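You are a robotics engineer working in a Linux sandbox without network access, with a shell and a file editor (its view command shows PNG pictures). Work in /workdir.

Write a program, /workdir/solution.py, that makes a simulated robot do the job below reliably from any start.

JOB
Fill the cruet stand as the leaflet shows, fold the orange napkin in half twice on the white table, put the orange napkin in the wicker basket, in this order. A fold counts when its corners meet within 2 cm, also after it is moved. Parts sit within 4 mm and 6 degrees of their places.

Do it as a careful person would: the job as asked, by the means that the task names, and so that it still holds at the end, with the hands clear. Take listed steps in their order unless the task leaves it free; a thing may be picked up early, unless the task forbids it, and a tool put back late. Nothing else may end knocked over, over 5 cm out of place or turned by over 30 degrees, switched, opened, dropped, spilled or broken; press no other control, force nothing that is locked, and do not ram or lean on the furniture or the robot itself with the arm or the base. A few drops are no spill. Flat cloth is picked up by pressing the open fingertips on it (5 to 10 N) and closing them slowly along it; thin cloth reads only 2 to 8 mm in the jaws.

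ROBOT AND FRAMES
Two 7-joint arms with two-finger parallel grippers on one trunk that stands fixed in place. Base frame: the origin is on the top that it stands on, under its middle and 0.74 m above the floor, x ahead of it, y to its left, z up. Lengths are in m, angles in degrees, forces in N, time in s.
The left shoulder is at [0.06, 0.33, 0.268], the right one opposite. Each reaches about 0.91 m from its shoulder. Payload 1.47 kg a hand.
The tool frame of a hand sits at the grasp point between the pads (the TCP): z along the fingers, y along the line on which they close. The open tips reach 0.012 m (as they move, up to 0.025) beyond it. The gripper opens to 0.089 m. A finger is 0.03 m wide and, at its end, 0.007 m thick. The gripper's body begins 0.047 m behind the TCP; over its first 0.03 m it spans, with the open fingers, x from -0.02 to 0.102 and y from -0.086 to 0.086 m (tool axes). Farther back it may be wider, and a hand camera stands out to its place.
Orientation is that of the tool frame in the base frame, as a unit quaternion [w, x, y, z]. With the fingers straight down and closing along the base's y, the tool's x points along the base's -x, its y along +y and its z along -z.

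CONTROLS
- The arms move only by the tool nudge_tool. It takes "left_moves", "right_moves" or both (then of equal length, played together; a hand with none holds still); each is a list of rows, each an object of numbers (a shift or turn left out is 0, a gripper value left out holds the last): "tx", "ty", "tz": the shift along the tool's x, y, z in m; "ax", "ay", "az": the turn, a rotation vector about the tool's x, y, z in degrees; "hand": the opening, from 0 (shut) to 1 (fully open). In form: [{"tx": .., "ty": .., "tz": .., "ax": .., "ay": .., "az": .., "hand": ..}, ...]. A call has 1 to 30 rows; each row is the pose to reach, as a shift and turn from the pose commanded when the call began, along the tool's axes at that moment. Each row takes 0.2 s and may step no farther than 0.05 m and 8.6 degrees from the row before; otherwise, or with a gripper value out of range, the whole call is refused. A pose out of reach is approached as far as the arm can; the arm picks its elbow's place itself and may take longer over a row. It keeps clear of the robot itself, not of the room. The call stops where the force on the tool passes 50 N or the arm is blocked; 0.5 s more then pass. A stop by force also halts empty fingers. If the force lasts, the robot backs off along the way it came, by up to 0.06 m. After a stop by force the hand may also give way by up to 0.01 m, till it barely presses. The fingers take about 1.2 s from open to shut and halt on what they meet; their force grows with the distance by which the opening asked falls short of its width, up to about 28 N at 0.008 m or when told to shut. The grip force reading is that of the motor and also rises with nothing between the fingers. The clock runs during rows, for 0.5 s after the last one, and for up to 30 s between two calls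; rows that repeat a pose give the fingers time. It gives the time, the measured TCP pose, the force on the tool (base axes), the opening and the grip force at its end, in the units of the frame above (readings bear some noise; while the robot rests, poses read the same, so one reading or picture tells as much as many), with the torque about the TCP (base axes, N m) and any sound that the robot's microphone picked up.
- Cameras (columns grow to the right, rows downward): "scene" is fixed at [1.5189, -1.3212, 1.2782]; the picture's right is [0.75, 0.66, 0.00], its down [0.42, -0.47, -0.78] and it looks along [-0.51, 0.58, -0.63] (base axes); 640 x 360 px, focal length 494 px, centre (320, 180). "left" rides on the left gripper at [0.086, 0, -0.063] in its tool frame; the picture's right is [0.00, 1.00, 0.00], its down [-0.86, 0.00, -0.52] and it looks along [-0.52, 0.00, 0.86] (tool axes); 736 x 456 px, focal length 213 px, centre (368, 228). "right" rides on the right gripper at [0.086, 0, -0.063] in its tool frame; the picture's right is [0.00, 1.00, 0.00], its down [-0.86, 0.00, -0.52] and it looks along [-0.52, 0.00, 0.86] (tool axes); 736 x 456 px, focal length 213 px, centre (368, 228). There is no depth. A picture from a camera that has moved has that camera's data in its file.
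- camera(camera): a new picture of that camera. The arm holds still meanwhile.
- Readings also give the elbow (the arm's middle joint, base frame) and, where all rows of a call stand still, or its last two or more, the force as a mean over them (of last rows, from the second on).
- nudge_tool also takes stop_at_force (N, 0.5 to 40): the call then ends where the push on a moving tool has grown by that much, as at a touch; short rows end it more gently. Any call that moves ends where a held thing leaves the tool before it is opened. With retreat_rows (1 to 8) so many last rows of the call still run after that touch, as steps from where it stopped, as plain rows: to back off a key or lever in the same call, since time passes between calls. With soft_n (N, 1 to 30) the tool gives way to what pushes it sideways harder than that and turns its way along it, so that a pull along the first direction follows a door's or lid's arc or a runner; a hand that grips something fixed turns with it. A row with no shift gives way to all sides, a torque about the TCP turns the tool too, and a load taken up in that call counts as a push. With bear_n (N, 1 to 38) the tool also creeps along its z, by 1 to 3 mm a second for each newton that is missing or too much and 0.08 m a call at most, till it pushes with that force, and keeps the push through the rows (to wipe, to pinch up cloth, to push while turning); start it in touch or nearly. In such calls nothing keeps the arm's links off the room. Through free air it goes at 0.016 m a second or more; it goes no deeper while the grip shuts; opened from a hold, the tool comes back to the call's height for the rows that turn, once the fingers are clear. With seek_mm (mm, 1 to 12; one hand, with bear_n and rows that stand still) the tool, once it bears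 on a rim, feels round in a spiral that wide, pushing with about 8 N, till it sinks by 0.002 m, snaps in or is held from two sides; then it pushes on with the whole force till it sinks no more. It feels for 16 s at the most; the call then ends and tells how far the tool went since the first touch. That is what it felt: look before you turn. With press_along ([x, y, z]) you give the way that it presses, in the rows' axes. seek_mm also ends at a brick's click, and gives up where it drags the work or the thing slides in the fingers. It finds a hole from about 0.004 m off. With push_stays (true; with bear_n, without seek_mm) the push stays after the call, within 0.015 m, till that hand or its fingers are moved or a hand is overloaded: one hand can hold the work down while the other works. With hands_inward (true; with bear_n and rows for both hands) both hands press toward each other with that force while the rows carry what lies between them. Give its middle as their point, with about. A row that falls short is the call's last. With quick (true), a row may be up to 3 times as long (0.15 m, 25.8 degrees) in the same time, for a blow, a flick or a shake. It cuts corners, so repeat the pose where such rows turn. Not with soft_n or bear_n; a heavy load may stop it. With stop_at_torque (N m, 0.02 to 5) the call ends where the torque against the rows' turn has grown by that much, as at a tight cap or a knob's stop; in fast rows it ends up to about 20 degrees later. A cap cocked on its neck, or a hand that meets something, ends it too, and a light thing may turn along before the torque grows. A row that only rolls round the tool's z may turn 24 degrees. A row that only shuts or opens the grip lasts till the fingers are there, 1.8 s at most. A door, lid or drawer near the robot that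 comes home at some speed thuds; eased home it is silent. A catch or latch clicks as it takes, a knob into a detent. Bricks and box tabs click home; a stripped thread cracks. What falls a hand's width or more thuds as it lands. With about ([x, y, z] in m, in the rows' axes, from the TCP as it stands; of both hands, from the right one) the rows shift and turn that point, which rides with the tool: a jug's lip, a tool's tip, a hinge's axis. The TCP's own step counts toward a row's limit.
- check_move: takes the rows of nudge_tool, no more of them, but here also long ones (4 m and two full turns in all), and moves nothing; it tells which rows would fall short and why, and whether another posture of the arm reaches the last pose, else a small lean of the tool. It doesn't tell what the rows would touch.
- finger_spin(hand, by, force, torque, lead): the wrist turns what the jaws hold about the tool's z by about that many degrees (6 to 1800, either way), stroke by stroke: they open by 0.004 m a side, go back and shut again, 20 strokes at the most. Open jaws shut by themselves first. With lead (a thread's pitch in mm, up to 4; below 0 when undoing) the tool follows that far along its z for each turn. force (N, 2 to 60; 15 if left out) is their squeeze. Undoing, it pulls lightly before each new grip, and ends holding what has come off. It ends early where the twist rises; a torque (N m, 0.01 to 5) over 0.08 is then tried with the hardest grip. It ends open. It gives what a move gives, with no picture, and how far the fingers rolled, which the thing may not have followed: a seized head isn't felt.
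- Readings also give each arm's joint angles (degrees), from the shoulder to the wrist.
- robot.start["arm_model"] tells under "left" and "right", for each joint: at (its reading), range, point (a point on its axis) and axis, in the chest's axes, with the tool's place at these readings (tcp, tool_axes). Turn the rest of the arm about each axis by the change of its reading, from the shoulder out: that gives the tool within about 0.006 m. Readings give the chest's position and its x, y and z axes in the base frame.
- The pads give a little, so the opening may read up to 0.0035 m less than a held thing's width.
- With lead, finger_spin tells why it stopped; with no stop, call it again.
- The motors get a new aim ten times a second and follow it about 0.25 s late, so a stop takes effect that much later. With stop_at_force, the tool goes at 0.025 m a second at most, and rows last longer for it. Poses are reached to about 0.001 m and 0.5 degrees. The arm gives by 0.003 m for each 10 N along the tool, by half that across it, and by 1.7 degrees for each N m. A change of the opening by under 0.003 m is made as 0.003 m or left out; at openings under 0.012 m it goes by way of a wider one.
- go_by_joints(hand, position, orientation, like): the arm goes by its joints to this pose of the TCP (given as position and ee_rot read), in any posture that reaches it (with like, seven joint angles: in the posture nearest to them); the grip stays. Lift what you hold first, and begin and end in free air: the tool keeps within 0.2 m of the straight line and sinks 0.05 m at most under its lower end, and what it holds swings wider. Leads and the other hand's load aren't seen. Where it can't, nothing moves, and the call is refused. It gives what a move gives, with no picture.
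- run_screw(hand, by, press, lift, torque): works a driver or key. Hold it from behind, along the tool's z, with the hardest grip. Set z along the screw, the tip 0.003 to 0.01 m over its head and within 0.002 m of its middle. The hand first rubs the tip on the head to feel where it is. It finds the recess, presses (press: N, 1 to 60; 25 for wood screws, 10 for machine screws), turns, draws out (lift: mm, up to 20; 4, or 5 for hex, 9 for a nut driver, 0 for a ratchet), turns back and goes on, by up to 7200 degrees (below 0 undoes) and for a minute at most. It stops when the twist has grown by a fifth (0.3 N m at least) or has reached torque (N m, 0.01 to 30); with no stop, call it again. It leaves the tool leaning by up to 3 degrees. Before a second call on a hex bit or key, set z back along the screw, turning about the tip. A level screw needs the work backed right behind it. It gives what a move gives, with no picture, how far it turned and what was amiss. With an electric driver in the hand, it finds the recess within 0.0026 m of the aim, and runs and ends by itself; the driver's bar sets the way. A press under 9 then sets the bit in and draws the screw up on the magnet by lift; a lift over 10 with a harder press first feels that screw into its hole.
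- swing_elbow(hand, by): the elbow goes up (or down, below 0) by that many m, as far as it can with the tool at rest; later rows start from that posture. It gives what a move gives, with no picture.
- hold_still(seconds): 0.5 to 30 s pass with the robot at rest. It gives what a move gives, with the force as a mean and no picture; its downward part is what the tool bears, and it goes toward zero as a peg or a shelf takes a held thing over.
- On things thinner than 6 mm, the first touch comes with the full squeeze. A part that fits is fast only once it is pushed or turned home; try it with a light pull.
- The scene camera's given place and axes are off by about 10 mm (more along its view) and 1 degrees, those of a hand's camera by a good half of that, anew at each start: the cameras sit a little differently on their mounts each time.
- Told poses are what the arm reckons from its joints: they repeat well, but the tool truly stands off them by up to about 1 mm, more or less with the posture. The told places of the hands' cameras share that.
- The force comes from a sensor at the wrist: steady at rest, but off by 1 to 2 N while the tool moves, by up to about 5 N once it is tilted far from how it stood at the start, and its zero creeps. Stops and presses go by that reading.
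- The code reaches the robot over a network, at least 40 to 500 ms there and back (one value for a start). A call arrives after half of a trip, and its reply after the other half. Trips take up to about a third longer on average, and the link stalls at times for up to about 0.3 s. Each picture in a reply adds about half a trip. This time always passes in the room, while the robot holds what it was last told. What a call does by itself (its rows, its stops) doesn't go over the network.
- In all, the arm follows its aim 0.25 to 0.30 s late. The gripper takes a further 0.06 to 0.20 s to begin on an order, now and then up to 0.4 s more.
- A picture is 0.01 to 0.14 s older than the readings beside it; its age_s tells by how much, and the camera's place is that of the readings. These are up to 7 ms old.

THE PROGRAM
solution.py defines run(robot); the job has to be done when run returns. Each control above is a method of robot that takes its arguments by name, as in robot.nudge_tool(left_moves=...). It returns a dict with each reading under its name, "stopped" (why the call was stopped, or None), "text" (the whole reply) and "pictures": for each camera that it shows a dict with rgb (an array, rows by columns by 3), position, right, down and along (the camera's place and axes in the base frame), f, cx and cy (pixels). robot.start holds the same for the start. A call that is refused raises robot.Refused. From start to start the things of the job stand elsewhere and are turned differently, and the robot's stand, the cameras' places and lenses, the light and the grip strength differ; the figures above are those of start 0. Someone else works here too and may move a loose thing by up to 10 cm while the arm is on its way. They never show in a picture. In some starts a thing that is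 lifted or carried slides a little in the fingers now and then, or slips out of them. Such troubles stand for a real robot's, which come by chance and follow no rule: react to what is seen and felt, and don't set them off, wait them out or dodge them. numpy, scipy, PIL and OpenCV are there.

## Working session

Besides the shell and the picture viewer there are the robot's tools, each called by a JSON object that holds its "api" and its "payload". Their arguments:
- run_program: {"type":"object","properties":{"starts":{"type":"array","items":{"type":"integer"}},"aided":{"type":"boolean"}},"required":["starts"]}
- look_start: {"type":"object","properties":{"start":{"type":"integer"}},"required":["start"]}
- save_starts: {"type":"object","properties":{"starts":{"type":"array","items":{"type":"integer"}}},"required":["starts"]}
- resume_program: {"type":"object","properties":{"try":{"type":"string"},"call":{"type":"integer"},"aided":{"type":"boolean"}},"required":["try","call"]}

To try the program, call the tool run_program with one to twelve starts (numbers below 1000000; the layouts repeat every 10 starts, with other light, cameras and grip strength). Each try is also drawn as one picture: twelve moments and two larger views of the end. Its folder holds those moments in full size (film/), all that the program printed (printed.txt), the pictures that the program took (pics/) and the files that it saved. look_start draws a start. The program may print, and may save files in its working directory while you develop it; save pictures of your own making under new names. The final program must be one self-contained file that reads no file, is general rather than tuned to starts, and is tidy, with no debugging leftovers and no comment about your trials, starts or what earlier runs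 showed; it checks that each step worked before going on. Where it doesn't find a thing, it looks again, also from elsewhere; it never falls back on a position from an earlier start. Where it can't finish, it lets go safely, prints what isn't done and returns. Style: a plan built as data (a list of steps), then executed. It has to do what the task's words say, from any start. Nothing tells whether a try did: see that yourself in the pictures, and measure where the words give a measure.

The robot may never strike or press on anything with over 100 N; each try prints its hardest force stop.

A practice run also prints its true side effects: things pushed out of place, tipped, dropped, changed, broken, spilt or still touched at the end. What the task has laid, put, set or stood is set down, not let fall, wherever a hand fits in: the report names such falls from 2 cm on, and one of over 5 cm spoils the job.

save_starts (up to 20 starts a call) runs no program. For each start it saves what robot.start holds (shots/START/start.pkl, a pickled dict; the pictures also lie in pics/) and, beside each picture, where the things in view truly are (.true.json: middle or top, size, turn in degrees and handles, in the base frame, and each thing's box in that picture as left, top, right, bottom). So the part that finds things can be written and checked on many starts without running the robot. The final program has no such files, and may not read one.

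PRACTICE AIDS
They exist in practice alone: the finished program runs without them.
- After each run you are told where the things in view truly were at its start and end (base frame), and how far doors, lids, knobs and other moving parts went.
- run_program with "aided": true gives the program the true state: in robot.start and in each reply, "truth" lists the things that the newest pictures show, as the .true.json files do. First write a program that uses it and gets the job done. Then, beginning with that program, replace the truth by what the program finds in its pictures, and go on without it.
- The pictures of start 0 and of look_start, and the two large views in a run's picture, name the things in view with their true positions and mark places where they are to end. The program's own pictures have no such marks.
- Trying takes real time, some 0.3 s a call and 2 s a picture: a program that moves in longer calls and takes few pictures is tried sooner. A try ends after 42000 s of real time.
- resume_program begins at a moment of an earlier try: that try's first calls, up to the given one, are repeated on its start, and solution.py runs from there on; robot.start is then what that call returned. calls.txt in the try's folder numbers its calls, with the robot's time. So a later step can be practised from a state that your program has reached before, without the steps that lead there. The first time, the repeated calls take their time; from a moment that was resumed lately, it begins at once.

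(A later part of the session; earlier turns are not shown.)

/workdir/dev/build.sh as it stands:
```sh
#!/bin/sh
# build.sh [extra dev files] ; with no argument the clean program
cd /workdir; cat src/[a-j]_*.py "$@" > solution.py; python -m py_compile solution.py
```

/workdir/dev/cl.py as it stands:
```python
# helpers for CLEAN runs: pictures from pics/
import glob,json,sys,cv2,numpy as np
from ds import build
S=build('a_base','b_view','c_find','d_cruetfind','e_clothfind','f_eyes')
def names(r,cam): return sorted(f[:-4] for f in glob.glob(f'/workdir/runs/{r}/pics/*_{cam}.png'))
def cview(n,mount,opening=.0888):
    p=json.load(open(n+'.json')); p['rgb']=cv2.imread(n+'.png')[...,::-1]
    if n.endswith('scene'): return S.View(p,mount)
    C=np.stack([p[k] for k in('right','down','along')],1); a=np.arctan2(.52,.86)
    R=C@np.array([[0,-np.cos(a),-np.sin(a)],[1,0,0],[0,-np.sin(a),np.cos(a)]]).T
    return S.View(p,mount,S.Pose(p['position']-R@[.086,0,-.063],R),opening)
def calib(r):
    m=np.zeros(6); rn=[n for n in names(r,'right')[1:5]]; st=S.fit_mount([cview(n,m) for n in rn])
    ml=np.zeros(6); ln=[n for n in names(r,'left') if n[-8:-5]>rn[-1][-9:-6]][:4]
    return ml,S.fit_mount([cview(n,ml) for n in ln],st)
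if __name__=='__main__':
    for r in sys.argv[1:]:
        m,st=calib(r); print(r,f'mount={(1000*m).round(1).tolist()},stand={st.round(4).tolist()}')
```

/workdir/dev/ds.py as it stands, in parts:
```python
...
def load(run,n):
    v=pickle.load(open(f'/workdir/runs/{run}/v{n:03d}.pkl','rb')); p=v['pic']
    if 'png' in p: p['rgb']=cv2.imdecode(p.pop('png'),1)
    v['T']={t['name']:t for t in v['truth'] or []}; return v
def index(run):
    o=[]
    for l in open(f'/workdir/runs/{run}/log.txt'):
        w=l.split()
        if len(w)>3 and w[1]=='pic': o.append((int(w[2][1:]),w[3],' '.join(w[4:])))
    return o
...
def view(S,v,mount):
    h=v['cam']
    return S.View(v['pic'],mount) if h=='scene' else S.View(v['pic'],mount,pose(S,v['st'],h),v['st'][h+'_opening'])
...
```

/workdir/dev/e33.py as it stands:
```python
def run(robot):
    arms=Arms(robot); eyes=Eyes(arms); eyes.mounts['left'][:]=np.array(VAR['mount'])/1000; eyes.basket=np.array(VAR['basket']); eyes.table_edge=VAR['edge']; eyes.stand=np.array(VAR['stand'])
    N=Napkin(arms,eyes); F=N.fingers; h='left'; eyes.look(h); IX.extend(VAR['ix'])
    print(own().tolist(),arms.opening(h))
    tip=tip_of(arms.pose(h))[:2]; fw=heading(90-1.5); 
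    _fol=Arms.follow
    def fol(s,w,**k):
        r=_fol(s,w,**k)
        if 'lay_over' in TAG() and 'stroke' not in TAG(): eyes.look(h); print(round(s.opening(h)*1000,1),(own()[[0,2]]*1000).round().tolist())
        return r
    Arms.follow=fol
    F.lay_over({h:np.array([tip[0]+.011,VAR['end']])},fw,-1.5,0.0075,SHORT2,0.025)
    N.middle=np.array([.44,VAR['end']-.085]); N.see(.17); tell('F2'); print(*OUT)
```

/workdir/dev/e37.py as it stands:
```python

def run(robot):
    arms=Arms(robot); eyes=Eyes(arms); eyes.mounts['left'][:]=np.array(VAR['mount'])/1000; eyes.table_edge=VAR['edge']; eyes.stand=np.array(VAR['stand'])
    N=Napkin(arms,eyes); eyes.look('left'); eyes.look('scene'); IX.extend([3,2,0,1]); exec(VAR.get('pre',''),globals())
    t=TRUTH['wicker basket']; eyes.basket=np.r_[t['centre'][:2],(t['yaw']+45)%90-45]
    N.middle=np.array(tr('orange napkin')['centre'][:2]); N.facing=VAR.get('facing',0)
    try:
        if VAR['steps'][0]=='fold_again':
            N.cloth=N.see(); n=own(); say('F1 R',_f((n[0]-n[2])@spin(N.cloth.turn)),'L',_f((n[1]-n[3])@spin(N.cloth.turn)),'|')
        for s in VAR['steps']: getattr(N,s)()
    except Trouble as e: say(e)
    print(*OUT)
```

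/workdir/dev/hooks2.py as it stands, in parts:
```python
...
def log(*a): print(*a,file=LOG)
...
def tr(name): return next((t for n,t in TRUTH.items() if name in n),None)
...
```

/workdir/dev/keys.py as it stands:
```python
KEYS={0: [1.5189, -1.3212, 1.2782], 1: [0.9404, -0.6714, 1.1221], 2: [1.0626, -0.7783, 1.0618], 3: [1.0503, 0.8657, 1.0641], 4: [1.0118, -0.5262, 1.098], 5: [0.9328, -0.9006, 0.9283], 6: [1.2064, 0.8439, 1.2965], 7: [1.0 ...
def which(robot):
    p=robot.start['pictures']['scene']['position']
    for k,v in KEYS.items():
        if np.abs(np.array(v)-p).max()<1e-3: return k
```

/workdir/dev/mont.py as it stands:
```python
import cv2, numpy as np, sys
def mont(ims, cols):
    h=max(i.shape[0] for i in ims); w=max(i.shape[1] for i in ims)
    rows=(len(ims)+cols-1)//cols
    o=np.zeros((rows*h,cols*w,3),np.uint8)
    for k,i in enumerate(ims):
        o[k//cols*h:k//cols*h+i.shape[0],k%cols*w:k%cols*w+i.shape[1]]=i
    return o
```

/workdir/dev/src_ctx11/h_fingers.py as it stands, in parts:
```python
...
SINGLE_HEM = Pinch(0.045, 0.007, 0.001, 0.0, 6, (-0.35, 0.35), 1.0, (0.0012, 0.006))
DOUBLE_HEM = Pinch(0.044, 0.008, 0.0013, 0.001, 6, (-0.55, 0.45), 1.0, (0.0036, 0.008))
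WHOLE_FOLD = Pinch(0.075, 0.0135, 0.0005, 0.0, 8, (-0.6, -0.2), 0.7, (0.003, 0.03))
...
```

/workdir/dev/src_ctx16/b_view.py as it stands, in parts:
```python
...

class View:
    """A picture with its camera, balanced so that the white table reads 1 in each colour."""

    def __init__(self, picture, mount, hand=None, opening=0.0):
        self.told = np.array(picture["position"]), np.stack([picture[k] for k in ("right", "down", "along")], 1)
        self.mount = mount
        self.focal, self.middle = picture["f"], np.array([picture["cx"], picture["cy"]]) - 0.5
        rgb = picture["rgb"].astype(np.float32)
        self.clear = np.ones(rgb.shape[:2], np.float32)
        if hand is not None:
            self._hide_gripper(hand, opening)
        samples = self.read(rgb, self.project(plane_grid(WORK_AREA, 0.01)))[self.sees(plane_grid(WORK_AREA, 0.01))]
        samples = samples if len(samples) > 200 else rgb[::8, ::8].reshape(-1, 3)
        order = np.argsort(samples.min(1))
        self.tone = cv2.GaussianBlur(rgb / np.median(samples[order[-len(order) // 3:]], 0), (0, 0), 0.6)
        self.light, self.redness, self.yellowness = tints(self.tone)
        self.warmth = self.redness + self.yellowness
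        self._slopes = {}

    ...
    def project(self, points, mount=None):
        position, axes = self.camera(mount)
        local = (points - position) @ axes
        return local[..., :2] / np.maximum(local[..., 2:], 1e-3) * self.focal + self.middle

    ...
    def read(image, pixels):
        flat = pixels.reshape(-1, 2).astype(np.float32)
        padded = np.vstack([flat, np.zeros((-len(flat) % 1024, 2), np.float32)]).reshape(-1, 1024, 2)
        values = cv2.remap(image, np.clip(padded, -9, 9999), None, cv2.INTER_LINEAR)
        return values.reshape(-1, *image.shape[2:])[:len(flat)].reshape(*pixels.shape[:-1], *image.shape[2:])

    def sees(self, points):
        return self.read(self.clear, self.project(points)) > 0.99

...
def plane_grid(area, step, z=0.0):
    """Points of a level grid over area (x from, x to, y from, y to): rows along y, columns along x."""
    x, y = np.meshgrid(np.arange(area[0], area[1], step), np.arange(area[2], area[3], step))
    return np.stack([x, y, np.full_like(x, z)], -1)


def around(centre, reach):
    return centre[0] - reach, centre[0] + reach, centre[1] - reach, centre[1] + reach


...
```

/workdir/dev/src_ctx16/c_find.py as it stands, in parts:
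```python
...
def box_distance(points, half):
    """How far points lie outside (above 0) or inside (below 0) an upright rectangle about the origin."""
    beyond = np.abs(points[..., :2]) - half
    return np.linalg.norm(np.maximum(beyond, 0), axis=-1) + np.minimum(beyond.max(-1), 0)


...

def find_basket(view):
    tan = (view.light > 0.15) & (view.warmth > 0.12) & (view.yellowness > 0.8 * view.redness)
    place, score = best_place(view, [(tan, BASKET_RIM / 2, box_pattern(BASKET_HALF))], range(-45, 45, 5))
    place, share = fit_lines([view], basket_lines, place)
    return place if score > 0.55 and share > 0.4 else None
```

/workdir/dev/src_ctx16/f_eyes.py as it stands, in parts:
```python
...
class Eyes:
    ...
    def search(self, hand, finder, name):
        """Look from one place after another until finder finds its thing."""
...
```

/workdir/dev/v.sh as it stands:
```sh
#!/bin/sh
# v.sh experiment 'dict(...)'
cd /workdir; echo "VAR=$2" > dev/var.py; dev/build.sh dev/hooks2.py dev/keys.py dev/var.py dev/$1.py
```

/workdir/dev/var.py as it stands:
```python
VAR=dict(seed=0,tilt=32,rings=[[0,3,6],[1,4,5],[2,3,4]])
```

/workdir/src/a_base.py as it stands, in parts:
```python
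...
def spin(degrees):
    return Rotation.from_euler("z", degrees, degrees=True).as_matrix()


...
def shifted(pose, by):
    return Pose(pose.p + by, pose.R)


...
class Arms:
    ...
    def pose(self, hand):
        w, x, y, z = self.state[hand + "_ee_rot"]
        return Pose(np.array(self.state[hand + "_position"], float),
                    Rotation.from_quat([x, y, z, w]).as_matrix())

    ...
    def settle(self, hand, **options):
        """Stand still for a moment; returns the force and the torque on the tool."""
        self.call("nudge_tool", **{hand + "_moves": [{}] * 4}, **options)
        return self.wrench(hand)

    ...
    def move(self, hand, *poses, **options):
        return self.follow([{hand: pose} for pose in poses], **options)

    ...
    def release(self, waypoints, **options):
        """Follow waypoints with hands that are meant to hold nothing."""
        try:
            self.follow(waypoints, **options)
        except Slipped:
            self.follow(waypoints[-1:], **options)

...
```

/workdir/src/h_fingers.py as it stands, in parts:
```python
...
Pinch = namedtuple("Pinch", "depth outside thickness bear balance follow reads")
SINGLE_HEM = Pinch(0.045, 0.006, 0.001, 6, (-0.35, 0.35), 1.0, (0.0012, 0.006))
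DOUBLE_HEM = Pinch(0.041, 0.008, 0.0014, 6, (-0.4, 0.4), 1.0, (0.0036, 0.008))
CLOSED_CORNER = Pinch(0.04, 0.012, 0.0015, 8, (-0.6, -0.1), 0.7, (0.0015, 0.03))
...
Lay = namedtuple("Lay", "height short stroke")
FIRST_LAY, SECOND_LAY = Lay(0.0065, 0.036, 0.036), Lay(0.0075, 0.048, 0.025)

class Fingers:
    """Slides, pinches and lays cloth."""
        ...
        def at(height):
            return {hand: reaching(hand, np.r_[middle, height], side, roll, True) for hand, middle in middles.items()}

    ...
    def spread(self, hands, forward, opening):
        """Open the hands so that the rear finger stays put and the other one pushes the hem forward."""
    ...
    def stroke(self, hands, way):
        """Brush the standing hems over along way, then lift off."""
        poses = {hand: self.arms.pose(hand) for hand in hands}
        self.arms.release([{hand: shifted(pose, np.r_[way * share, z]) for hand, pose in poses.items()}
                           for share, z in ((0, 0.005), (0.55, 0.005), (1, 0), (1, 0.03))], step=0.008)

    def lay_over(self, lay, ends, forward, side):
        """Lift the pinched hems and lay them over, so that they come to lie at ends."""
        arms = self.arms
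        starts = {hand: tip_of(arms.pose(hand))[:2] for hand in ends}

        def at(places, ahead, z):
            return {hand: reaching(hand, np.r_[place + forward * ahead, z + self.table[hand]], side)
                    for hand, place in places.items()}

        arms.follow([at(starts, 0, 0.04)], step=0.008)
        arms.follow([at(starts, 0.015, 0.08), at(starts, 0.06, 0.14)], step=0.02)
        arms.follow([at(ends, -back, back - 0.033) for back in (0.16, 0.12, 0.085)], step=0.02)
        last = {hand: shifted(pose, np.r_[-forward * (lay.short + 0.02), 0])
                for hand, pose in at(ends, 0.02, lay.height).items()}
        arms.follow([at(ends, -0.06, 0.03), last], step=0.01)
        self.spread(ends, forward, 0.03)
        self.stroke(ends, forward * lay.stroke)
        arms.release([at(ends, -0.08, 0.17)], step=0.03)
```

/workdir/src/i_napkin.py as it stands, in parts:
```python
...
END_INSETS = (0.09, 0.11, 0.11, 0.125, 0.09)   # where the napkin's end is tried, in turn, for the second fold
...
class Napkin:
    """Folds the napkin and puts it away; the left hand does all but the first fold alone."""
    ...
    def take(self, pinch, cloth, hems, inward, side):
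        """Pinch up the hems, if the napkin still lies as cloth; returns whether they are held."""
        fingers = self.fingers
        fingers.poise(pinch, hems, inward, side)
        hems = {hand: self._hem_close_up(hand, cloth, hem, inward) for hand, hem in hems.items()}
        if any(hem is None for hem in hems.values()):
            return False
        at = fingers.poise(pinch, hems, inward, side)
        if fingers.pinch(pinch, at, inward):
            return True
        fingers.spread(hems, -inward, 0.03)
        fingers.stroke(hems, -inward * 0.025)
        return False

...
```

```bash
cd /workdir/dev; cat > t40.py <<'E'
from cl import *
import pickle
def stats(v,b,tag):
    g=S.plane_grid(S.around(b,.11),.001,.008); ins=S.box_distance((g[...,:2]-b[:2])@S.spin(b[2])[:2,:2],S.BASKET_HALF)<-.012
    R,Y=(v.at(a,g)[ins] for a in(v.redness,v.yellowness)); warm=R+Y>.12; q=(R/Y)[warm]
    print(tag,'ratio',np.percentile(q,[10,30,75,90]).round(2),'red',np.percentile(R[warm],[10,30,75,90]).round(2),S.find_basket(v) is not None)
for s in (108,100,102,103,104,105,106,109):
    r=f'057_start{s}'; m,st=calib(r); ns=names(r,'left'); stats(cview(ns[-1],m),S.find_basket(cview(ns[-3],m)),s)
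for s in (13,24,29,30,38,39,41,42,43,45,46):
    r=f'053_start{s}'; m,st=calib(r); ns=names(r,'left'); stats(cview(ns[-1],m),S.find_basket(cview(ns[-3],m)),s)
E
python t40.py
```

```text
108 ratio [0.4  0.45 1.17 1.24] red [0.06 0.06 0.17 0.22] True
100 ratio [0.78 0.87 1.74 1.84] red [0.1  0.1  0.21 0.28] False
102 ratio [0.81 0.86 1.7  1.79] red [0.1  0.1  0.21 0.27] False
103 ratio [0.81 0.86 1.71 1.79] red [0.1  0.11 0.2  0.27] False
104 ratio [0.81 0.86 1.7  1.78] red [0.1  0.1  0.2  0.27] False
105 ratio [0.78 0.85 1.66 1.76] red [0.1  0.1  0.2  0.27] False
106 ratio [0.8  0.85 1.67 1.76] red [0.1  0.11 0.21 0.28] False
109 ratio [0.8  0.88 1.7  1.81] red [0.1  0.11 0.21 0.28] False
13 ratio [0.84 0.94 1.78 1.86] red [0.1  0.1  0.22 0.28] False
24 ratio [0.78 0.88 1.63 1.7 ] red [0.1  0.1  0.21 0.27] False
29 ratio [0.82 0.85 1.68 1.75] red [0.1  0.1  0.21 0.28] False
30 ratio [0.79 0.84 1.64 1.71] red [0.1  0.11 0.22 0.29] False
38 ratio [0.78 0.85 1.66 1.74] red [0.1  0.1  0.22 0.28] False
39 ratio [0.81 0.86 1.66 1.75] red [0.1  0.1  0.21 0.28] False
41 ratio [0.79 0.84 1.65 1.73] red [0.1  0.1  0.19 0.27] False
42 ratio [0.78 0.86 1.66 1.76] red [0.1  0.1  0.2  0.27] False
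43 ratio [0.82 0.89 1.74 1.85] red [0.1  0.1  0.21 0.28] False
45 ratio [0.77 0.81 1.64 1.72] red [0.1  0.1  0.2  0.27] False
46 ratio [0.8  0.87 1.67 1.77] red [0.1  0.11 0.21 0.28] False
```

```bash
cd /workdir/dev; cat > t41.py <<'E'
from cl import *
import os
def smp(n):
    v=cview(n,np.zeros(6)); g=S.plane_grid(S.WORK_AREA,.01); rgb=cv2.imread(n+'.png')[...,::-1].astype(np.float32); s=v.read(rgb,v.project(g))[v.sees(g)]
    return s[np.argsort(s.min(1))]
for d in sorted(glob.glob('../runs/057_start*')+glob.glob('../runs/053_start*')):
    r=os.path.basename(d); out=[]
    for cam in('left','right'):
        W=[np.median(s[-len(s)//3:],0) for s in map(smp,names(r,cam)[1::4]) if len(s)>200]; out.append(np.round(np.percentile(np.max(W,1),[0,50,100])).astype(int).tolist())
    if max(out[0][2],out[1][2])>235: print(r,out)
for n in names('057_start108','left')[1::2]:
    s=smp(n); w=np.median(s[-len(s)//3:],0); u=s[(s.max(1)<245)&(s.min(1)>150)]
    print(n[-8:-5],w,len(u),len(s),(np.median(u,0)/np.median(u,0)[1]).round(3) if len(u) else '')
E
python t41.py
```

```text
057_start108 [[205, 230, 251], [155, 194, 206]]
003 [205.93994 226.0542  208.72607] 2803 8207 [0.903 1.    0.923]
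028 [248.39648 254.25781 250.53125] 1317 4567 [0.897 1.    0.92 ]
034 [227.80078 251.22559 231.77051] 1930 5621 [0.901 1.    0.919]
200 [230.66016 253.3711  235.55566] 800 5144 [0.923 1.    0.922]
203 [205.77197 228.5957  210.49219] 1662 6011 [0.905 1.    0.916]
217 [226.30078 250.78125 230.80615] 1420 5374 [0.915 1.    0.919]
224 [195.61133 205.      183.81299] 427 1350 [0.981 1.    0.899]
256 [200.96875 223.96436 206.00195] 2545 4978 [0.901 1.    0.92 ]
276 [207.28516 230.57031 212.03125] 2297 4014 [0.899 1.    0.918]
280 [210.29443 234.16211 215.3125 ] 2214 3977 [0.9   1.    0.919]
293 [226.26562 250.92773 232.0293 ] 1508 5296 [0.902 1.    0.92 ]
315 [253.85156 254.65625 254.18262] 391 4160 [0.93  1.    0.899]
```

```bash
cd /workdir; python - <<'E'
p='src/b_view.py'; s=open(p).read()
s=s.replace('''        samples = samples if len(samples) > 200 else rgb[::8, ::8].reshape(-1, 3)
        order = np.argsort(samples.min(1))
        self.tone = cv2.GaussianBlur(rgb / np.median(samples[order[-len(order) // 3:]], 0), (0, 0), 0.6)
''','''        white = white_among(samples if len(samples) > 200 else rgb[::8, ::8].reshape(-1, 3))
        self.tone = cv2.GaussianBlur(rgb / white, (0, 0), 0.6)
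''')
s=s.replace('''class View:
''','''def white_among(colours):
    """The table's colour, from the palest samples; where those are overexposed, its hue is taken from dimmer ones."""
    colours = colours[np.argsort(colours.min(1))]
    white, dimmer = np.median(colours[-len(colours) // 3:], 0), colours[colours.max(1) < 248]
    if white.max() < 252 or len(dimmer) < 100:
        return white
    hue = np.median(dimmer[-100:], 0)
    return hue * white.min() / hue.min()


class View:
''',1)
open(p,'w').write(s)
p='src/c_find.py'; s=open(p).read()
s=s.replace('''def find_basket(view):
    tan = (view.light > 0.15) & (view.warmth > 0.12) & (view.yellowness > 0.8 * view.redness)
''','''def find_basket(view, filled=False):
    """The basket's place, or None; the napkin's orange counts as the basket's only if that may be filled."""
    tan = (view.light > 0.15) & (view.warmth > 0.12) & (filled | (view.yellowness > 0.8 * view.redness))
''')
open(p,'w').write(s)
E
cd dev; sed -i 's/S.find_basket(v) is not None/S.find_basket(v,True),b/' t40.py; python t40.py | head -5 | cut -c1-170; python - <<'E'
from cl import *
r='057_start101'; m,st=calib(r); print(S.find_basket(cview(names(r,'left')[-1],m),True))
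r='054_start24'
import pickle
from ds import *
for n,c,t in index(r):
    if c=='left':
        v=load(r,n); V=view(S,v,v['mount']); print(n,t,np.round(v['st']['left_position'],2),S.find_basket(V),S.find_basket(V,True))
E
cd ..; dev/v.sh e37 "dict(mount=[3.4,2.4,10.1,-5.8,-13.8,-4.2],stand=[0.485,-0.1452,-0.041],edge=.577,steps=['fold_again'])"; sed -n 195,216p runs/057_start107/calls.txt | awk '{printf "%s:%s ",$1,substr($4,1,1)}'
```

```text
108 ratio [0.79 0.85 1.65 1.73] red [0.09 0.1  0.2  0.26] [ 0.69533297 -0.10967452 10.53526722] [ 0.69487266 -0.10877222 10.51386175]
100 ratio [0.78 0.87 1.74 1.84] red [0.1  0.1  0.21 0.28] [0.69954211 0.00656198 4.08314961] [0.69861604 0.00744246 4.11055613]
102 ratio [0.81 0.86 1.7  1.79] red [0.1  0.1  0.21 0.27] [ 0.69862649 -0.11745021 -1.84987448] [ 0.69784353 -0.11643623 -1.75741654]
103 ratio [0.81 0.86 1.71 1.79] red [0.1  0.11 0.2  0.27] [0.70961597 0.12577016 3.05814494] [0.70875503 0.12743844 2.9918114 ]
104 ratio [0.81 0.86 1.7  1.78] red [0.1  0.1  0.2  0.27] [0.70026584 0.1596339  4.48573027] [0.6995593  0.16103126 4.48629492]
None
0  [0.63 0.44 0.2 ] [0.70282613 0.12858693 4.35826333] [0.70282613 0.12858693 4.35826333]
2 see/look_down [0.63 0.44 0.2 ] [0.70278426 0.1290252  4.39566892] [0.70278426 0.1290252  4.39566892]
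3 take/_hem_close_up [0.68 0.36 0.09] None None
4 note [0.68 0.38 0.03] None None
6 note [0.68 0.39 0.06] None None
8 note [0.7  0.31 0.08] None None
10 note [0.72 0.23 0.08] None None
12 note [0.69 0.15 0.08] None None
14 note [0.66 0.11 0.08] None None
16 note [0.64 0.09 0.04] None None
18 look_down [0.65 0.17 0.23] None [0.70131622 0.15968807 4.29917972]
195:n 196:n 197:n 198:n 199:n 200:n 201:n 202:n 203:n 204:c 205:n 206:n 207:n 208:n 209:n 210:n 211:n 212:n 213:n 214:c 215:n 216:n 
```

```bash
cd /workdir/dev; python - <<'E'
from cl import *
import os,pickle
from ds import index,load,view
for r in ('054_start24','052_start30'):
  for n,c,t in index(r):
    if c=='scene':
        v=load(r,n); b=S.find_basket(view(S,v,np.zeros(6))); print(r[:3],n,np.round(v['st']['left_position'],2),b if b is None else b.round(3))
E
cd ..; dev/v.sh e37 "dict(mount=[3.4,2.4,10.1,-5.8,-13.8,-4.2],stand=[0.485,-0.1452,-0.041],edge=.577,steps=['fold_again'])"
```

```text
054 1 [0.63 0.44 0.2 ] [0.692 0.213 4.275]
054 5 [0.68 0.38 0.03] [0.692 0.212 4.139]
054 7 [0.68 0.39 0.06] [0.692 0.212 3.92 ]
054 9 [0.7  0.31 0.08] [0.693 0.212 3.769]
054 11 [0.72 0.23 0.08] [0.692 0.212 4.376]
054 13 [0.69 0.15 0.08] None
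054 15 [0.66 0.11 0.08] None
054 17 [0.64 0.09 0.04] None
052 1 [0.63 0.3  0.2 ] [ 0.69  -0.016  3.516]
052 5 [0.67 0.23 0.03] [ 0.69  -0.016  3.384]
052 7 [0.67 0.23 0.06] [ 0.69  -0.016  3.48 ]
052 9 [0.7  0.16 0.19] [ 0.69  -0.014  3.852]
052 11 [0.72 0.08 0.2 ] [ 0.69  -0.013  3.774]
052 13 [ 0.69 -0.    0.2 ] [ 0.69  -0.014  3.816]
052 15 [ 0.66 -0.04  0.08] None
052 17 [ 0.64 -0.06  0.04] None
```

{"api": "resume_program", "payload": {"try": "057_start107", "call": 214, "aided": true}}

```text
start 107: the program crashed; ended at 391 s after 2 calls; force stops 0; side effects: none; picture: runs/058_start107/film.png
truly, at the start (base frame, m): cruet stand middle [0.485, -0.145, 0.082], turned 90.0 degrees; table oil bottle middle [0.654, -0.334, 0.068], turned 94.0 degrees; green sauce bottle middle [0.744, -0.328, 0.068], turned 94.0 degrees; table vinegar bottle middle [0.565, -0.341, 0.068], turned 94.0 degrees; table salt shaker middle [0.625, -0.412, 0.037], turned 94.0 degrees; table pepper shaker middle [0.764, -0.402, 0.037], turned 94.0 degrees; table paprika shaker middle [0.555, -0.416, 0.037], turned 94.0 degrees; toothpick holder middle [0.694, -0.407, 0.037], turned 94.0 degrees; orange napkin middle [0.653, 0.349, 0.0], its own corners [[0.836, 0.179, 0.001], [0.821, 0.522, 0.001], [0.479, 0.513, 0.001], [0.494, 0.17, 0.001]], 100% lying open; white table top [0.39, -0.025, 0.0], turned 90.0 degrees; wicker basket inside top [0.694, -0.009, 0.004], turned 88.0 degrees; cruet leaflet middle [0.227, -0.361, 0.133], turned 92.0 degrees
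truly, at the end (base frame, m): cruet stand middle [0.485, -0.144, 0.082], turned 90.0 degrees; table oil bottle middle [0.46, -0.216, 0.078], turned 95.0 degrees; green sauce bottle middle [0.461, -0.145, 0.078], turned 95.0 degrees; table vinegar bottle middle [0.461, -0.072, 0.078], turned 95.0 degrees; table salt shaker middle [0.527, -0.229, 0.047], turned 101.0 degrees; table pepper shaker middle [0.526, -0.173, 0.047], turned 99.0 degrees; table paprika shaker middle [0.527, -0.117, 0.047], turned 103.0 degrees; toothpick holder middle [0.528, -0.061, 0.047], turned 102.0 degrees; orange napkin middle [0.438, 0.246, 0.002], its own corners [[0.517, 0.069, 0.001], [0.519, 0.411, 0.001], [0.525, 0.409, 0.002], [0.517, 0.075, 0.009]], 52% lying open; white table top [0.39, -0.025, 0.0], turned 90.0 degrees; wicker basket inside top [0.694, -0.009, 0.004], turned 88.0 degrees; brown cruet tray middle [0.657, -0.367, 0.006], turned 94.0 degrees; cruet leaflet middle [0.227, -0.361, 0.133], turned 92.0 degrees
truly, parts that move: burger press plunger slides from 0 (shut) to 85 (open) mm: -0 at the start, -0 to -0 on the way, -0 at the end; salad spinner basket turns from 0 (shut) to 360 (open) degrees: -0 at the start, -0 to -0 on the way, -0 at the end; salad spinner lid turns from 0 (shut) to 105 (open) degrees: -0 at the start, -0 to -0 on the way, -0 at the end
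Traceback (most recent call last):
  File "solution.py", line 1840, in run
    t=TRUTH['wicker basket']; eyes.basket=np.r_[t['centre'][:2],(t['yaw']+45)%90-45]
      ~~~~~^^^^^^^^^^^^^^^^^
KeyError: 'wicker basket'
```

```bash
cd /workdir; sed -i "s/t=TRUTH\['wicker basket'\]/t=tr('wicker basket')/" dev/e37.py dev/e36.py; dev/v.sh e37 "dict(mount=[3.4,2.4,10.1,-5.8,-13.8,-4.2],stand=[0.485,-0.1452,-0.041],edge=.577,steps=['fold_again'])"
```

```text
(no output)
```

{"api": "resume_program", "payload": {"try": "057_start107", "call": 214, "aided": true}}

```text
start 107: the program crashed; ended at 391 s after 2 calls; force stops 0; side effects: none; picture: runs/059_start107/film.png
truly, at the start (base frame, m): cruet stand middle [0.485, -0.145, 0.082], turned 90.0 degrees; table oil bottle middle [0.654, -0.334, 0.068], turned 94.0 degrees; green sauce bottle middle [0.744, -0.328, 0.068], turned 94.0 degrees; table vinegar bottle middle [0.565, -0.341, 0.068], turned 94.0 degrees; table salt shaker middle [0.625, -0.412, 0.037], turned 94.0 degrees; table pepper shaker middle [0.764, -0.402, 0.037], turned 94.0 degrees; table paprika shaker middle [0.555, -0.416, 0.037], turned 94.0 degrees; toothpick holder middle [0.694, -0.407, 0.037], turned 94.0 degrees; orange napkin middle [0.653, 0.349, 0.0], its own corners [[0.836, 0.179, 0.001], [0.821, 0.522, 0.001], [0.479, 0.513, 0.001], [0.494, 0.17, 0.001]], 100% lying open; white table top [0.39, -0.025, 0.0], turned 90.0 degrees; wicker basket inside top [0.694, -0.009, 0.004], turned 88.0 degrees; cruet leaflet middle [0.227, -0.361, 0.133], turned 92.0 degrees
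truly, at the end (base frame, m): cruet stand middle [0.485, -0.144, 0.082], turned 90.0 degrees; table oil bottle middle [0.46, -0.216, 0.078], turned 95.0 degrees; green sauce bottle middle [0.461, -0.145, 0.078], turned 95.0 degrees; table vinegar bottle middle [0.461, -0.072, 0.078], turned 95.0 degrees; table salt shaker middle [0.527, -0.229, 0.047], turned 101.0 degrees; table pepper shaker middle [0.526, -0.173, 0.047], turned 99.0 degrees; table paprika shaker middle [0.527, -0.117, 0.047], turned 103.0 degrees; toothpick holder middle [0.528, -0.061, 0.047], turned 102.0 degrees; orange napkin middle [0.438, 0.246, 0.002], its own corners [[0.517, 0.069, 0.001], [0.519, 0.411, 0.001], [0.525, 0.409, 0.002], [0.517, 0.075, 0.009]], 52% lying open; white table top [0.39, -0.025, 0.0], turned 90.0 degrees; wicker basket inside top [0.694, -0.009, 0.004], turned 88.0 degrees; brown cruet tray middle [0.657, -0.367, 0.006], turned 94.0 degrees; cruet leaflet middle [0.227, -0.361, 0.133], turned 92.0 degrees
Traceback (most recent call last):
  File "solution.py", line 1840, in run
    t=tr('wicker basket'); eyes.basket=np.r_[t['centre'][:2],(t['yaw']+45)%90-45]
                                             ~^^^^^^^^^^
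KeyError: 'centre'
```

```bash
cd /workdir; python - <<'E'
p='dev/e37.py'; s=open(p).read()
s=s.replace("    t=tr('wicker basket'); eyes.basket=np.r_[t['centre'][:2],(t['yaw']+45)%90-45]\n","    eyes.basket=np.array(VAR['basket'])\n")
open(p,'w').write(s)
p='dev/e36.py'; s=open(p).read()
s=s.replace("t=tr('wicker basket'); basket=eyes.basket=np.r_[t['centre'][:2],(t['yaw']+45)%90-45]","basket=eyes.basket=np.array(VAR['basket'])")
open(p,'w').write(s)
E
echo "dict(mount=[3.4,2.4,10.1,-5.8,-13.8,-4.2],stand=[0.485,-0.1452,-0.041],edge=.577,basket=[.694,-.009,-2],steps=['fold_again']" > dev/b107; dev/v.sh e37 "$(cat dev/b107))"; tail -12 solution.py | cut -c1-150
```

```text
def run(robot):
    arms=Arms(robot); eyes=Eyes(arms); eyes.mounts['left'][:]=np.array(VAR['mount'])/1000; eyes.table_edge=VAR['edge']; eyes.stand=np.array(VAR['stand
    N=Napkin(arms,eyes); eyes.look('left'); eyes.look('scene'); IX.extend([3,2,0,1]); exec(VAR.get('pre',''),globals())
    eyes.basket=np.array(VAR['basket'])
    N.middle=np.array(tr('orange napkin')['centre'][:2]); N.facing=VAR.get('facing',0)
    try:
        if VAR['steps'][0]=='fold_again':
            N.cloth=N.see(); n=own(); say('F1 R',_f((n[0]-n[2])@spin(N.cloth.turn)),'L',_f((n[1]-n[3])@spin(N.cloth.turn)),'|')
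        for s in VAR['steps']: getattr(N,s)()
    except Trouble as e: say(e)
    print(*OUT)
```

{"api": "resume_program", "payload": {"try": "057_start107", "call": 214, "aided": true}}

```text
start 107: the program ran to its end; ended at 557 s after 99 calls; force stops 0; side effects: none; picture: runs/060_start107/film.png
truly, at the start (base frame, m): cruet stand middle [0.485, -0.145, 0.082], turned 90.0 degrees; table oil bottle middle [0.654, -0.334, 0.068], turned 94.0 degrees; green sauce bottle middle [0.744, -0.328, 0.068], turned 94.0 degrees; table vinegar bottle middle [0.565, -0.341, 0.068], turned 94.0 degrees; table salt shaker middle [0.625, -0.412, 0.037], turned 94.0 degrees; table pepper shaker middle [0.764, -0.402, 0.037], turned 94.0 degrees; table paprika shaker middle [0.555, -0.416, 0.037], turned 94.0 degrees; toothpick holder middle [0.694, -0.407, 0.037], turned 94.0 degrees; orange napkin middle [0.653, 0.349, 0.0], its own corners [[0.836, 0.179, 0.001], [0.821, 0.522, 0.001], [0.479, 0.513, 0.001], [0.494, 0.17, 0.001]], 100% lying open; white table top [0.39, -0.025, 0.0], turned 90.0 degrees; wicker basket inside top [0.694, -0.009, 0.004], turned 88.0 degrees; cruet leaflet middle [0.227, -0.361, 0.133], turned 92.0 degrees
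truly, at the end (base frame, m): cruet stand middle [0.485, -0.144, 0.082], turned 90.0 degrees; table oil bottle middle [0.46, -0.216, 0.078], turned 95.0 degrees; green sauce bottle middle [0.461, -0.145, 0.078], turned 95.0 degrees; table vinegar bottle middle [0.461, -0.072, 0.078], turned 95.0 degrees; table salt shaker middle [0.527, -0.229, 0.047], turned 101.0 degrees; table pepper shaker middle [0.526, -0.173, 0.047], turned 99.0 degrees; table paprika shaker middle [0.527, -0.117, 0.047], turned 103.0 degrees; toothpick holder middle [0.528, -0.061, 0.047], turned 102.0 degrees; orange napkin middle [0.437, 0.317, 0.005], its own corners [[0.52, 0.399, 0.001], [0.511, 0.394, 0.001], [0.517, 0.392, 0.001], [0.503, 0.414, 0.001]], 27% lying open; white table top [0.39, -0.025, 0.0], turned 90.0 degrees; wicker basket inside top [0.694, -0.009, 0.004], turned 88.0 degrees; brown cruet tray middle [0.657, -0.367, 0.006], turned 94.0 degrees; cruet leaflet middle [0.227, -0.361, 0.133], turned 92.0 degrees; burger press plunger middle [0.49, 0.72, 0.302], slid to -0.0 (shut 0.0, open 0.085)
truly, parts that move: burger press plunger slides from 0 (shut) to 85 (open) mm: -0 at the start, -0 to -0 on the way, -0 at the end; salad spinner basket turns from 0 (shut) to 360 (open) degrees: -0 at the start, -0 to -0 on the way, -0 at the end
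F1 R (0,6,8) L (6,-2) | o 12.1 BAD o 11.2 BAD o 12.4 BAD o 10.1 BAD o 3.6  F2 (-17,15) (-3,-7) (-9,-5) MAX 26 z 31 |
```

```bash
cd /workdir; dev/v.sh e37 "$(cat dev/b107),pre='DOUBLE_HEM=DOUBLE_HEM._replace(depth=.046)')"; cat > dev/t42.py <<'E'
import sys,re,glob,numpy as np
# fold-2 pinches: depth from the bottom / top right corner, reading
for run in sys.argv[1].split(','):
  for d in sorted(glob.glob(f'/workdir/runs/{run}_start*')):
    try: L=open(d+'/log.txt').read().splitlines()
    except: continue
    out=[]
    for i,l in enumerate(L):
        if 'fold_again/take/pinch/_level' in l and '_level' not in L[i+1]:
            P=lambda l:np.array(eval(re.search(r'L\d+ (\[.*?\])',l).group(1))); o=lambda l:float(re.search(r' o([\d.]+)',l).group(1))
            own=[x for x in L[:i] if x.startswith('## see')][-1]; n=np.array(eval(own.split('own ')[1]))
            u=(n[3]-n[2])[:2]; u/=np.linalg.norm(u); inner=P(l)[:2]+u*o(l)/2
            out.append('bot%d top%d z%d o%.1f/%.1f'%(1000*(inner-n[2,:2])@u,1000*(inner-n[0,:2])@u,1000*n[0,2],1000*o(L[i+1]),1000*o(L[i+2])))
    r=re.search(r'F2 .*?MAX (\d+)',open(d+'/printed.txt').read())
    if out: print(d[14:],' | '.join(out),r and r.group(1))
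E
python dev/t42.py 043,048,053,060
```

```text
048_start2 bot47 top43 z6 o4.1/3.6 12
048_start21 bot47 top42 z5 o4.1/4.1 14
048_start23 bot47 top42 z3 o4.4/4.4 9
048_start27 bot48 top44 z4 o4.0/4.0 12
048_start29 bot47 top42 z7 o4.0/4.0 16
048_start30 bot48 top45 z4 o4.3/3.6 9
048_start38 bot47 top43 z6 o4.0/4.0 16
048_start39 bot47 top41 z4 o4.5/4.5 7
048_start5 bot47 top44 z6 o5.6/5.3 7
048_start6 bot47 top43 z7 o4.0/4.0 11
053_start13 bot46 top52 z6 o4.4/4.4 31
053_start24 bot48 top45 z3 o4.4/4.4 8
053_start29 bot47 top43 z6 o4.0/4.0 9
053_start30 bot48 top45 z8 o4.1/4.1 8
053_start38 bot48 top44 z7 o4.0/4.0 8
053_start39 bot47 top43 z6 o4.0/4.0 9
053_start41 bot48 top44 z5 o4.4/4.4 11
053_start42 bot46 top40 z3 o6.0/4.8 10
053_start43 bot48 top45 z3 o4.1/4.1 12
053_start45 bot49 top46 z3 o4.0/4.0 11
053_start46 bot47 top43 z3 o4.6/4.6 12
060_start107 bot46 top40 z9 o12.1/12.1 | bot47 top43 z6 o11.5/11.2 | bot56 top53 z2 o12.8/12.4 | bot50 top48 z2 o10.1/10.1 | bot53 top51 z2 o6.5/3.6 26
```

{"api": "resume_program", "payload": {"try": "057_start107", "call": 214, "aided": true}}

```text
start 107: the program ran to its end; ended at 427 s after 22 calls; force stops 0; side effects: none; picture: runs/061_start107/film.png
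truly, at the start (base frame, m): cruet stand middle [0.485, -0.145, 0.082], turned 90.0 degrees; table oil bottle middle [0.654, -0.334, 0.068], turned 94.0 degrees; green sauce bottle middle [0.744, -0.328, 0.068], turned 94.0 degrees; table vinegar bottle middle [0.565, -0.341, 0.068], turned 94.0 degrees; table salt shaker middle [0.625, -0.412, 0.037], turned 94.0 degrees; table pepper shaker middle [0.764, -0.402, 0.037], turned 94.0 degrees; table paprika shaker middle [0.555, -0.416, 0.037], turned 94.0 degrees; toothpick holder middle [0.694, -0.407, 0.037], turned 94.0 degrees; orange napkin middle [0.653, 0.349, 0.0], its own corners [[0.836, 0.179, 0.001], [0.821, 0.522, 0.001], [0.479, 0.513, 0.001], [0.494, 0.17, 0.001]], 100% lying open; white table top [0.39, -0.025, 0.0], turned 90.0 degrees; wicker basket inside top [0.694, -0.009, 0.004], turned 88.0 degrees; cruet leaflet middle [0.227, -0.361, 0.133], turned 92.0 degrees
truly, at the end (base frame, m): cruet stand middle [0.485, -0.144, 0.082], turned 90.0 degrees; table oil bottle middle [0.46, -0.216, 0.078], turned 95.0 degrees; green sauce bottle middle [0.461, -0.145, 0.078], turned 95.0 degrees; table vinegar bottle middle [0.461, -0.072, 0.078], turned 95.0 degrees; table salt shaker middle [0.527, -0.229, 0.047], turned 101.0 degrees; table pepper shaker middle [0.526, -0.173, 0.047], turned 99.0 degrees; table paprika shaker middle [0.527, -0.117, 0.047], turned 103.0 degrees; toothpick holder middle [0.528, -0.061, 0.047], turned 102.0 degrees; orange napkin middle [0.44, 0.326, 0.004], its own corners [[0.522, 0.401, 0.005], [0.52, 0.405, 0.001], [0.526, 0.403, 0.001], [0.522, 0.405, 0.002]], 27% lying open; white table top [0.39, -0.025, 0.0], turned 90.0 degrees; wicker basket inside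 top [0.694, -0.009, 0.004], turned 88.0 degrees; brown cruet tray middle [0.657, -0.367, 0.006], turned 94.0 degrees; cruet leaflet middle [0.227, -0.361, 0.133], turned 92.0 degrees; burger press plunger middle [0.49, 0.72, 0.302], slid to -0.0 (shut 0.0, open 0.085)
truly, parts that move: burger press plunger slides from 0 (shut) to 85 (open) mm: -0 at the start, -0 to -0 on the way, -0 at the end; salad spinner basket turns from 0 (shut) to 360 (open) degrees: -0 at the start, -0 to -0 on the way, -0 at the end
F1 R (0,6,8) L (6,-2) | o 4.0  F2 (0,4) (4,2) (-2,4) MAX 6 z 30 |
```

```bash
cd /workdir; python - <<'E'
p='src/h_fingers.py'; s=open(p).read()
s=s.replace('DOUBLE_HEM = Pinch(0.041,','DOUBLE_HEM = Pinch(0.044,').replace('Lay(0.0075, 0.048, 0.025)','Lay(0.0075, 0.049, 0.025)')
s=s.replace('''    def lay_over(self''','''    def smooth_out(self, hands, outward):
        """Let go of hems that were badly caught, and lay them flat again."""
        self.spread(hands, outward, 0.03)
        self.stroke(hands, outward * 0.025)

    def lay_over(self''')
open(p,'w').write(s)
p='src/i_napkin.py'; s=open(p).read()
s=s.replace('''        fingers.spread(hems, -inward, 0.03)
        fingers.stroke(hems, -inward * 0.025)
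''','''        fingers.smooth_out(hems, -inward)
''')
open(p,'w').write(s)
E
cat > dev/e38.py <<'E'
_take=Napkin.take; DEP=list(VAR['depths']); END_INSETS=VAR.get('insets',END_INSETS)
def take(s,p,*a):
    return _take(s,p._replace(depth=DEP.pop(0)) if DEP else p,*a)
Napkin.take=take
def smooth(s,hands,out):
    a=s.arms; m=VAR['mode']; h='left'
    def go(*pts,**k):
        P=a.pose(h); a.release([{h:shifted(P,np.r_[out*d,z])} for d,z in pts],step=.008,**k)
    if m=='long': s.spread(hands,out,.03); go((0,.003),(.02,.003),(.035,-.002),(.055,-.002),(.055,.03))
    if m=='lay':
        go((0,.02),(.02,.02),(.03,0.002)); s.spread(hands,out,.03); s.stroke(hands,out*.025)
    if m=='iron':
        s.spread(hands,out,.03); go((0,.025),(-.012,.025),(-.012,-.002)); a.settle(h,bear_n=2); P=a.pose(h); a.move(h,shifted(P,np.r_[out*.06,0]),step=.008,bear_n=2); go((0,.03))
Fingers.smooth_out=smooth
E
cat dev/e37.py >> dev/e38.py; dev/v.sh e38 "$(cat dev/b107),depths=[.040],mode='long',insets=(.09,.09,.11))"
```

```text
(no output)
```

{"api": "resume_program", "payload": {"try": "057_start107", "call": 214, "aided": true}}

```text
start 107: the program ran to its end; ended at 428 s after 23 calls; force stops 0; side effects: none; picture: runs/062_start107/film.png
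truly, at the start (base frame, m): cruet stand middle [0.485, -0.145, 0.082], turned 90.0 degrees; table oil bottle middle [0.654, -0.334, 0.068], turned 94.0 degrees; green sauce bottle middle [0.744, -0.328, 0.068], turned 94.0 degrees; table vinegar bottle middle [0.565, -0.341, 0.068], turned 94.0 degrees; table salt shaker middle [0.625, -0.412, 0.037], turned 94.0 degrees; table pepper shaker middle [0.764, -0.402, 0.037], turned 94.0 degrees; table paprika shaker middle [0.555, -0.416, 0.037], turned 94.0 degrees; toothpick holder middle [0.694, -0.407, 0.037], turned 94.0 degrees; orange napkin middle [0.653, 0.349, 0.0], its own corners [[0.836, 0.179, 0.001], [0.821, 0.522, 0.001], [0.479, 0.513, 0.001], [0.494, 0.17, 0.001]], 100% lying open; white table top [0.39, -0.025, 0.0], turned 90.0 degrees; wicker basket inside top [0.694, -0.009, 0.004], turned 88.0 degrees; cruet leaflet middle [0.227, -0.361, 0.133], turned 92.0 degrees
truly, at the end (base frame, m): cruet stand middle [0.485, -0.144, 0.082], turned 90.0 degrees; table oil bottle middle [0.46, -0.216, 0.078], turned 95.0 degrees; green sauce bottle middle [0.461, -0.145, 0.078], turned 95.0 degrees; table vinegar bottle middle [0.461, -0.072, 0.078], turned 95.0 degrees; table salt shaker middle [0.527, -0.229, 0.047], turned 101.0 degrees; table pepper shaker middle [0.526, -0.173, 0.047], turned 99.0 degrees; table paprika shaker middle [0.527, -0.117, 0.047], turned 103.0 degrees; toothpick holder middle [0.528, -0.061, 0.047], turned 102.0 degrees; orange napkin middle [0.439, 0.321, 0.005], its own corners [[0.518, 0.396, 0.003], [0.52, 0.397, 0.001], [0.526, 0.396, 0.001], [0.525, 0.4, 0.002]], 27% lying open; white table top [0.39, -0.025, 0.0], turned 90.0 degrees; wicker basket inside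 top [0.694, -0.009, 0.004], turned 88.0 degrees; brown cruet tray middle [0.657, -0.367, 0.006], turned 94.0 degrees; cruet leaflet middle [0.227, -0.361, 0.133], turned 92.0 degrees; burger press plunger middle [0.49, 0.72, 0.302], slid to -0.0 (shut 0.0, open 0.085)
truly, parts that move: burger press plunger slides from 0 (shut) to 85 (open) mm: -0 at the start, -0 to -0 on the way, -0 at the end; salad spinner basket turns from 0 (shut) to 360 (open) degrees: -0 at the start, -0 to -0 on the way, -0 at the end
F1 R (0,6,8) L (6,-2) | o 3.6  F2 (7,4) (8,0) (2,1) MAX 8 z 31 |
```

```bash
cd /workdir; dev/v.sh e38 "$(cat dev/b107),depths=[.036],mode='long',insets=(.09,.09,.11))"
```

```text
(no output)
```

{"api": "resume_program", "payload": {"try": "057_start107", "call": 214, "aided": true}}

```text
start 107: the program ran to its end; ended at 451 s after 36 calls; force stops 0; side effects: none; picture: runs/063_start107/film.png
truly, at the start (base frame, m): cruet stand middle [0.485, -0.145, 0.082], turned 90.0 degrees; table oil bottle middle [0.654, -0.334, 0.068], turned 94.0 degrees; green sauce bottle middle [0.744, -0.328, 0.068], turned 94.0 degrees; table vinegar bottle middle [0.565, -0.341, 0.068], turned 94.0 degrees; table salt shaker middle [0.625, -0.412, 0.037], turned 94.0 degrees; table pepper shaker middle [0.764, -0.402, 0.037], turned 94.0 degrees; table paprika shaker middle [0.555, -0.416, 0.037], turned 94.0 degrees; toothpick holder middle [0.694, -0.407, 0.037], turned 94.0 degrees; orange napkin middle [0.653, 0.349, 0.0], its own corners [[0.836, 0.179, 0.001], [0.821, 0.522, 0.001], [0.479, 0.513, 0.001], [0.494, 0.17, 0.001]], 100% lying open; white table top [0.39, -0.025, 0.0], turned 90.0 degrees; wicker basket inside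 top [0.694, -0.009, 0.004], turned 88.0 degrees; cruet leaflet middle [0.227, -0.361, 0.133], turned 92.0 degrees
truly, at the end (base frame, m): cruet stand middle [0.485, -0.144, 0.082], turned 90.0 degrees; table oil bottle middle [0.46, -0.216, 0.078], turned 95.0 degrees; green sauce bottle middle [0.461, -0.145, 0.078], turned 95.0 degrees; table vinegar bottle middle [0.461, -0.072, 0.078], turned 95.0 degrees; table salt shaker middle [0.527, -0.229, 0.047], turned 101.0 degrees; table pepper shaker middle [0.526, -0.173, 0.047], turned 99.0 degrees; table paprika shaker middle [0.527, -0.117, 0.047], turned 103.0 degrees; toothpick holder middle [0.528, -0.061, 0.047], turned 102.0 degrees; orange napkin middle [0.442, 0.322, 0.005], its own corners [[0.526, 0.393, 0.007], [0.52, 0.396, 0.001], [0.526, 0.395, 0.002], [0.529, 0.403, 0.002]], 28% lying open; white table top [0.39, -0.025, 0.0], turned 90.0 degrees; wicker basket inside top [0.694, -0.009, 0.004], turned 88.0 degrees; brown cruet tray middle [0.657, -0.367, 0.006], turned 94.0 degrees; cruet leaflet middle [0.227, -0.361, 0.133], turned 92.0 degrees; burger press plunger middle [0.49, 0.72, 0.302], slid to -0.0 (shut 0.0, open 0.085)
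truly, parts that move: burger press plunger slides from 0 (shut) to 85 (open) mm: -0 at the start, -0 to -0 on the way, -0 at the end; salad spinner basket turns from 0 (shut) to 360 (open) degrees: -0 at the start, -0 to -0 on the way, -0 at the end
F1 R (0,6,8) L (6,-2) | o 2.9 BAD o 4.0  F2 (3,10) (0,2) (-6,3) MAX 11 z 26 |
```

```bash
cd /workdir; dev/v.sh e38 "$(cat dev/b107),depths=[.041],mode='long',insets=(.09,.09,.11))"
```

```text
(no output)
```

{"api": "resume_program", "payload": {"try": "057_start107", "call": 214, "aided": true}}

```text
start 107: the program ran to its end; ended at 507 s after 70 calls; force stops 0; side effects: none; picture: runs/064_start107/film.png
truly, at the start (base frame, m): cruet stand middle [0.485, -0.145, 0.082], turned 90.0 degrees; table oil bottle middle [0.654, -0.334, 0.068], turned 94.0 degrees; green sauce bottle middle [0.744, -0.328, 0.068], turned 94.0 degrees; table vinegar bottle middle [0.565, -0.341, 0.068], turned 94.0 degrees; table salt shaker middle [0.625, -0.412, 0.037], turned 94.0 degrees; table pepper shaker middle [0.764, -0.402, 0.037], turned 94.0 degrees; table paprika shaker middle [0.555, -0.416, 0.037], turned 94.0 degrees; toothpick holder middle [0.694, -0.407, 0.037], turned 94.0 degrees; orange napkin middle [0.653, 0.349, 0.0], its own corners [[0.836, 0.179, 0.001], [0.821, 0.522, 0.001], [0.479, 0.513, 0.001], [0.494, 0.17, 0.001]], 100% lying open; white table top [0.39, -0.025, 0.0], turned 90.0 degrees; wicker basket inside top [0.694, -0.009, 0.004], turned 88.0 degrees; cruet leaflet middle [0.227, -0.361, 0.133], turned 92.0 degrees
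truly, at the end (base frame, m): cruet stand middle [0.485, -0.144, 0.082], turned 90.0 degrees; table oil bottle middle [0.46, -0.216, 0.078], turned 95.0 degrees; green sauce bottle middle [0.461, -0.145, 0.078], turned 95.0 degrees; table vinegar bottle middle [0.461, -0.072, 0.078], turned 95.0 degrees; table salt shaker middle [0.527, -0.229, 0.047], turned 101.0 degrees; table pepper shaker middle [0.526, -0.173, 0.047], turned 99.0 degrees; table paprika shaker middle [0.527, -0.117, 0.047], turned 103.0 degrees; toothpick holder middle [0.528, -0.061, 0.047], turned 102.0 degrees; orange napkin middle [0.439, 0.327, 0.006], its own corners [[0.524, 0.398, 0.002], [0.521, 0.403, 0.001], [0.527, 0.401, 0.001], [0.517, 0.414, 0.002]], 27% lying open; white table top [0.39, -0.025, 0.0], turned 90.0 degrees; wicker basket inside top [0.694, -0.009, 0.004], turned 88.0 degrees; brown cruet tray middle [0.657, -0.367, 0.006], turned 94.0 degrees; cruet leaflet middle [0.227, -0.361, 0.133], turned 92.0 degrees; burger press plunger middle [0.49, 0.72, 0.302], slid to -0.0 (shut 0.0, open 0.085)
truly, parts that move: burger press plunger slides from 0 (shut) to 85 (open) mm: -0 at the start, -0 to -0 on the way, -0 at the end; salad spinner basket turns from 0 (shut) to 360 (open) degrees: -0 at the start, -0 to -0 on the way, -0 at the end
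F1 R (0,6,8) L (6,-2) | o 12.1 BAD o 11.5 BAD o 3.6  F2 (-7,16) (3,3) (-3,5) MAX 17 z 39 |
```

```bash
cd /workdir; python dev/t42.py 064; cd dev; python - <<'E'
from ds import *
import cv2
r='064_start107'; ims=[]
for n,c,t in index(r):
    if c=='left' and ('close_up' in t):
        ims.append(cv2.resize(cv2.imdecode(pickle.load(open(f'../runs/{r}/v{n:03d}.pkl','rb'))['pic']['png'],1)[30:330,220:460],None,fx=1.3,fy=1.3))
cv2.imwrite('m.png',np.hstack(ims))
E
```

```text
(no output)
```

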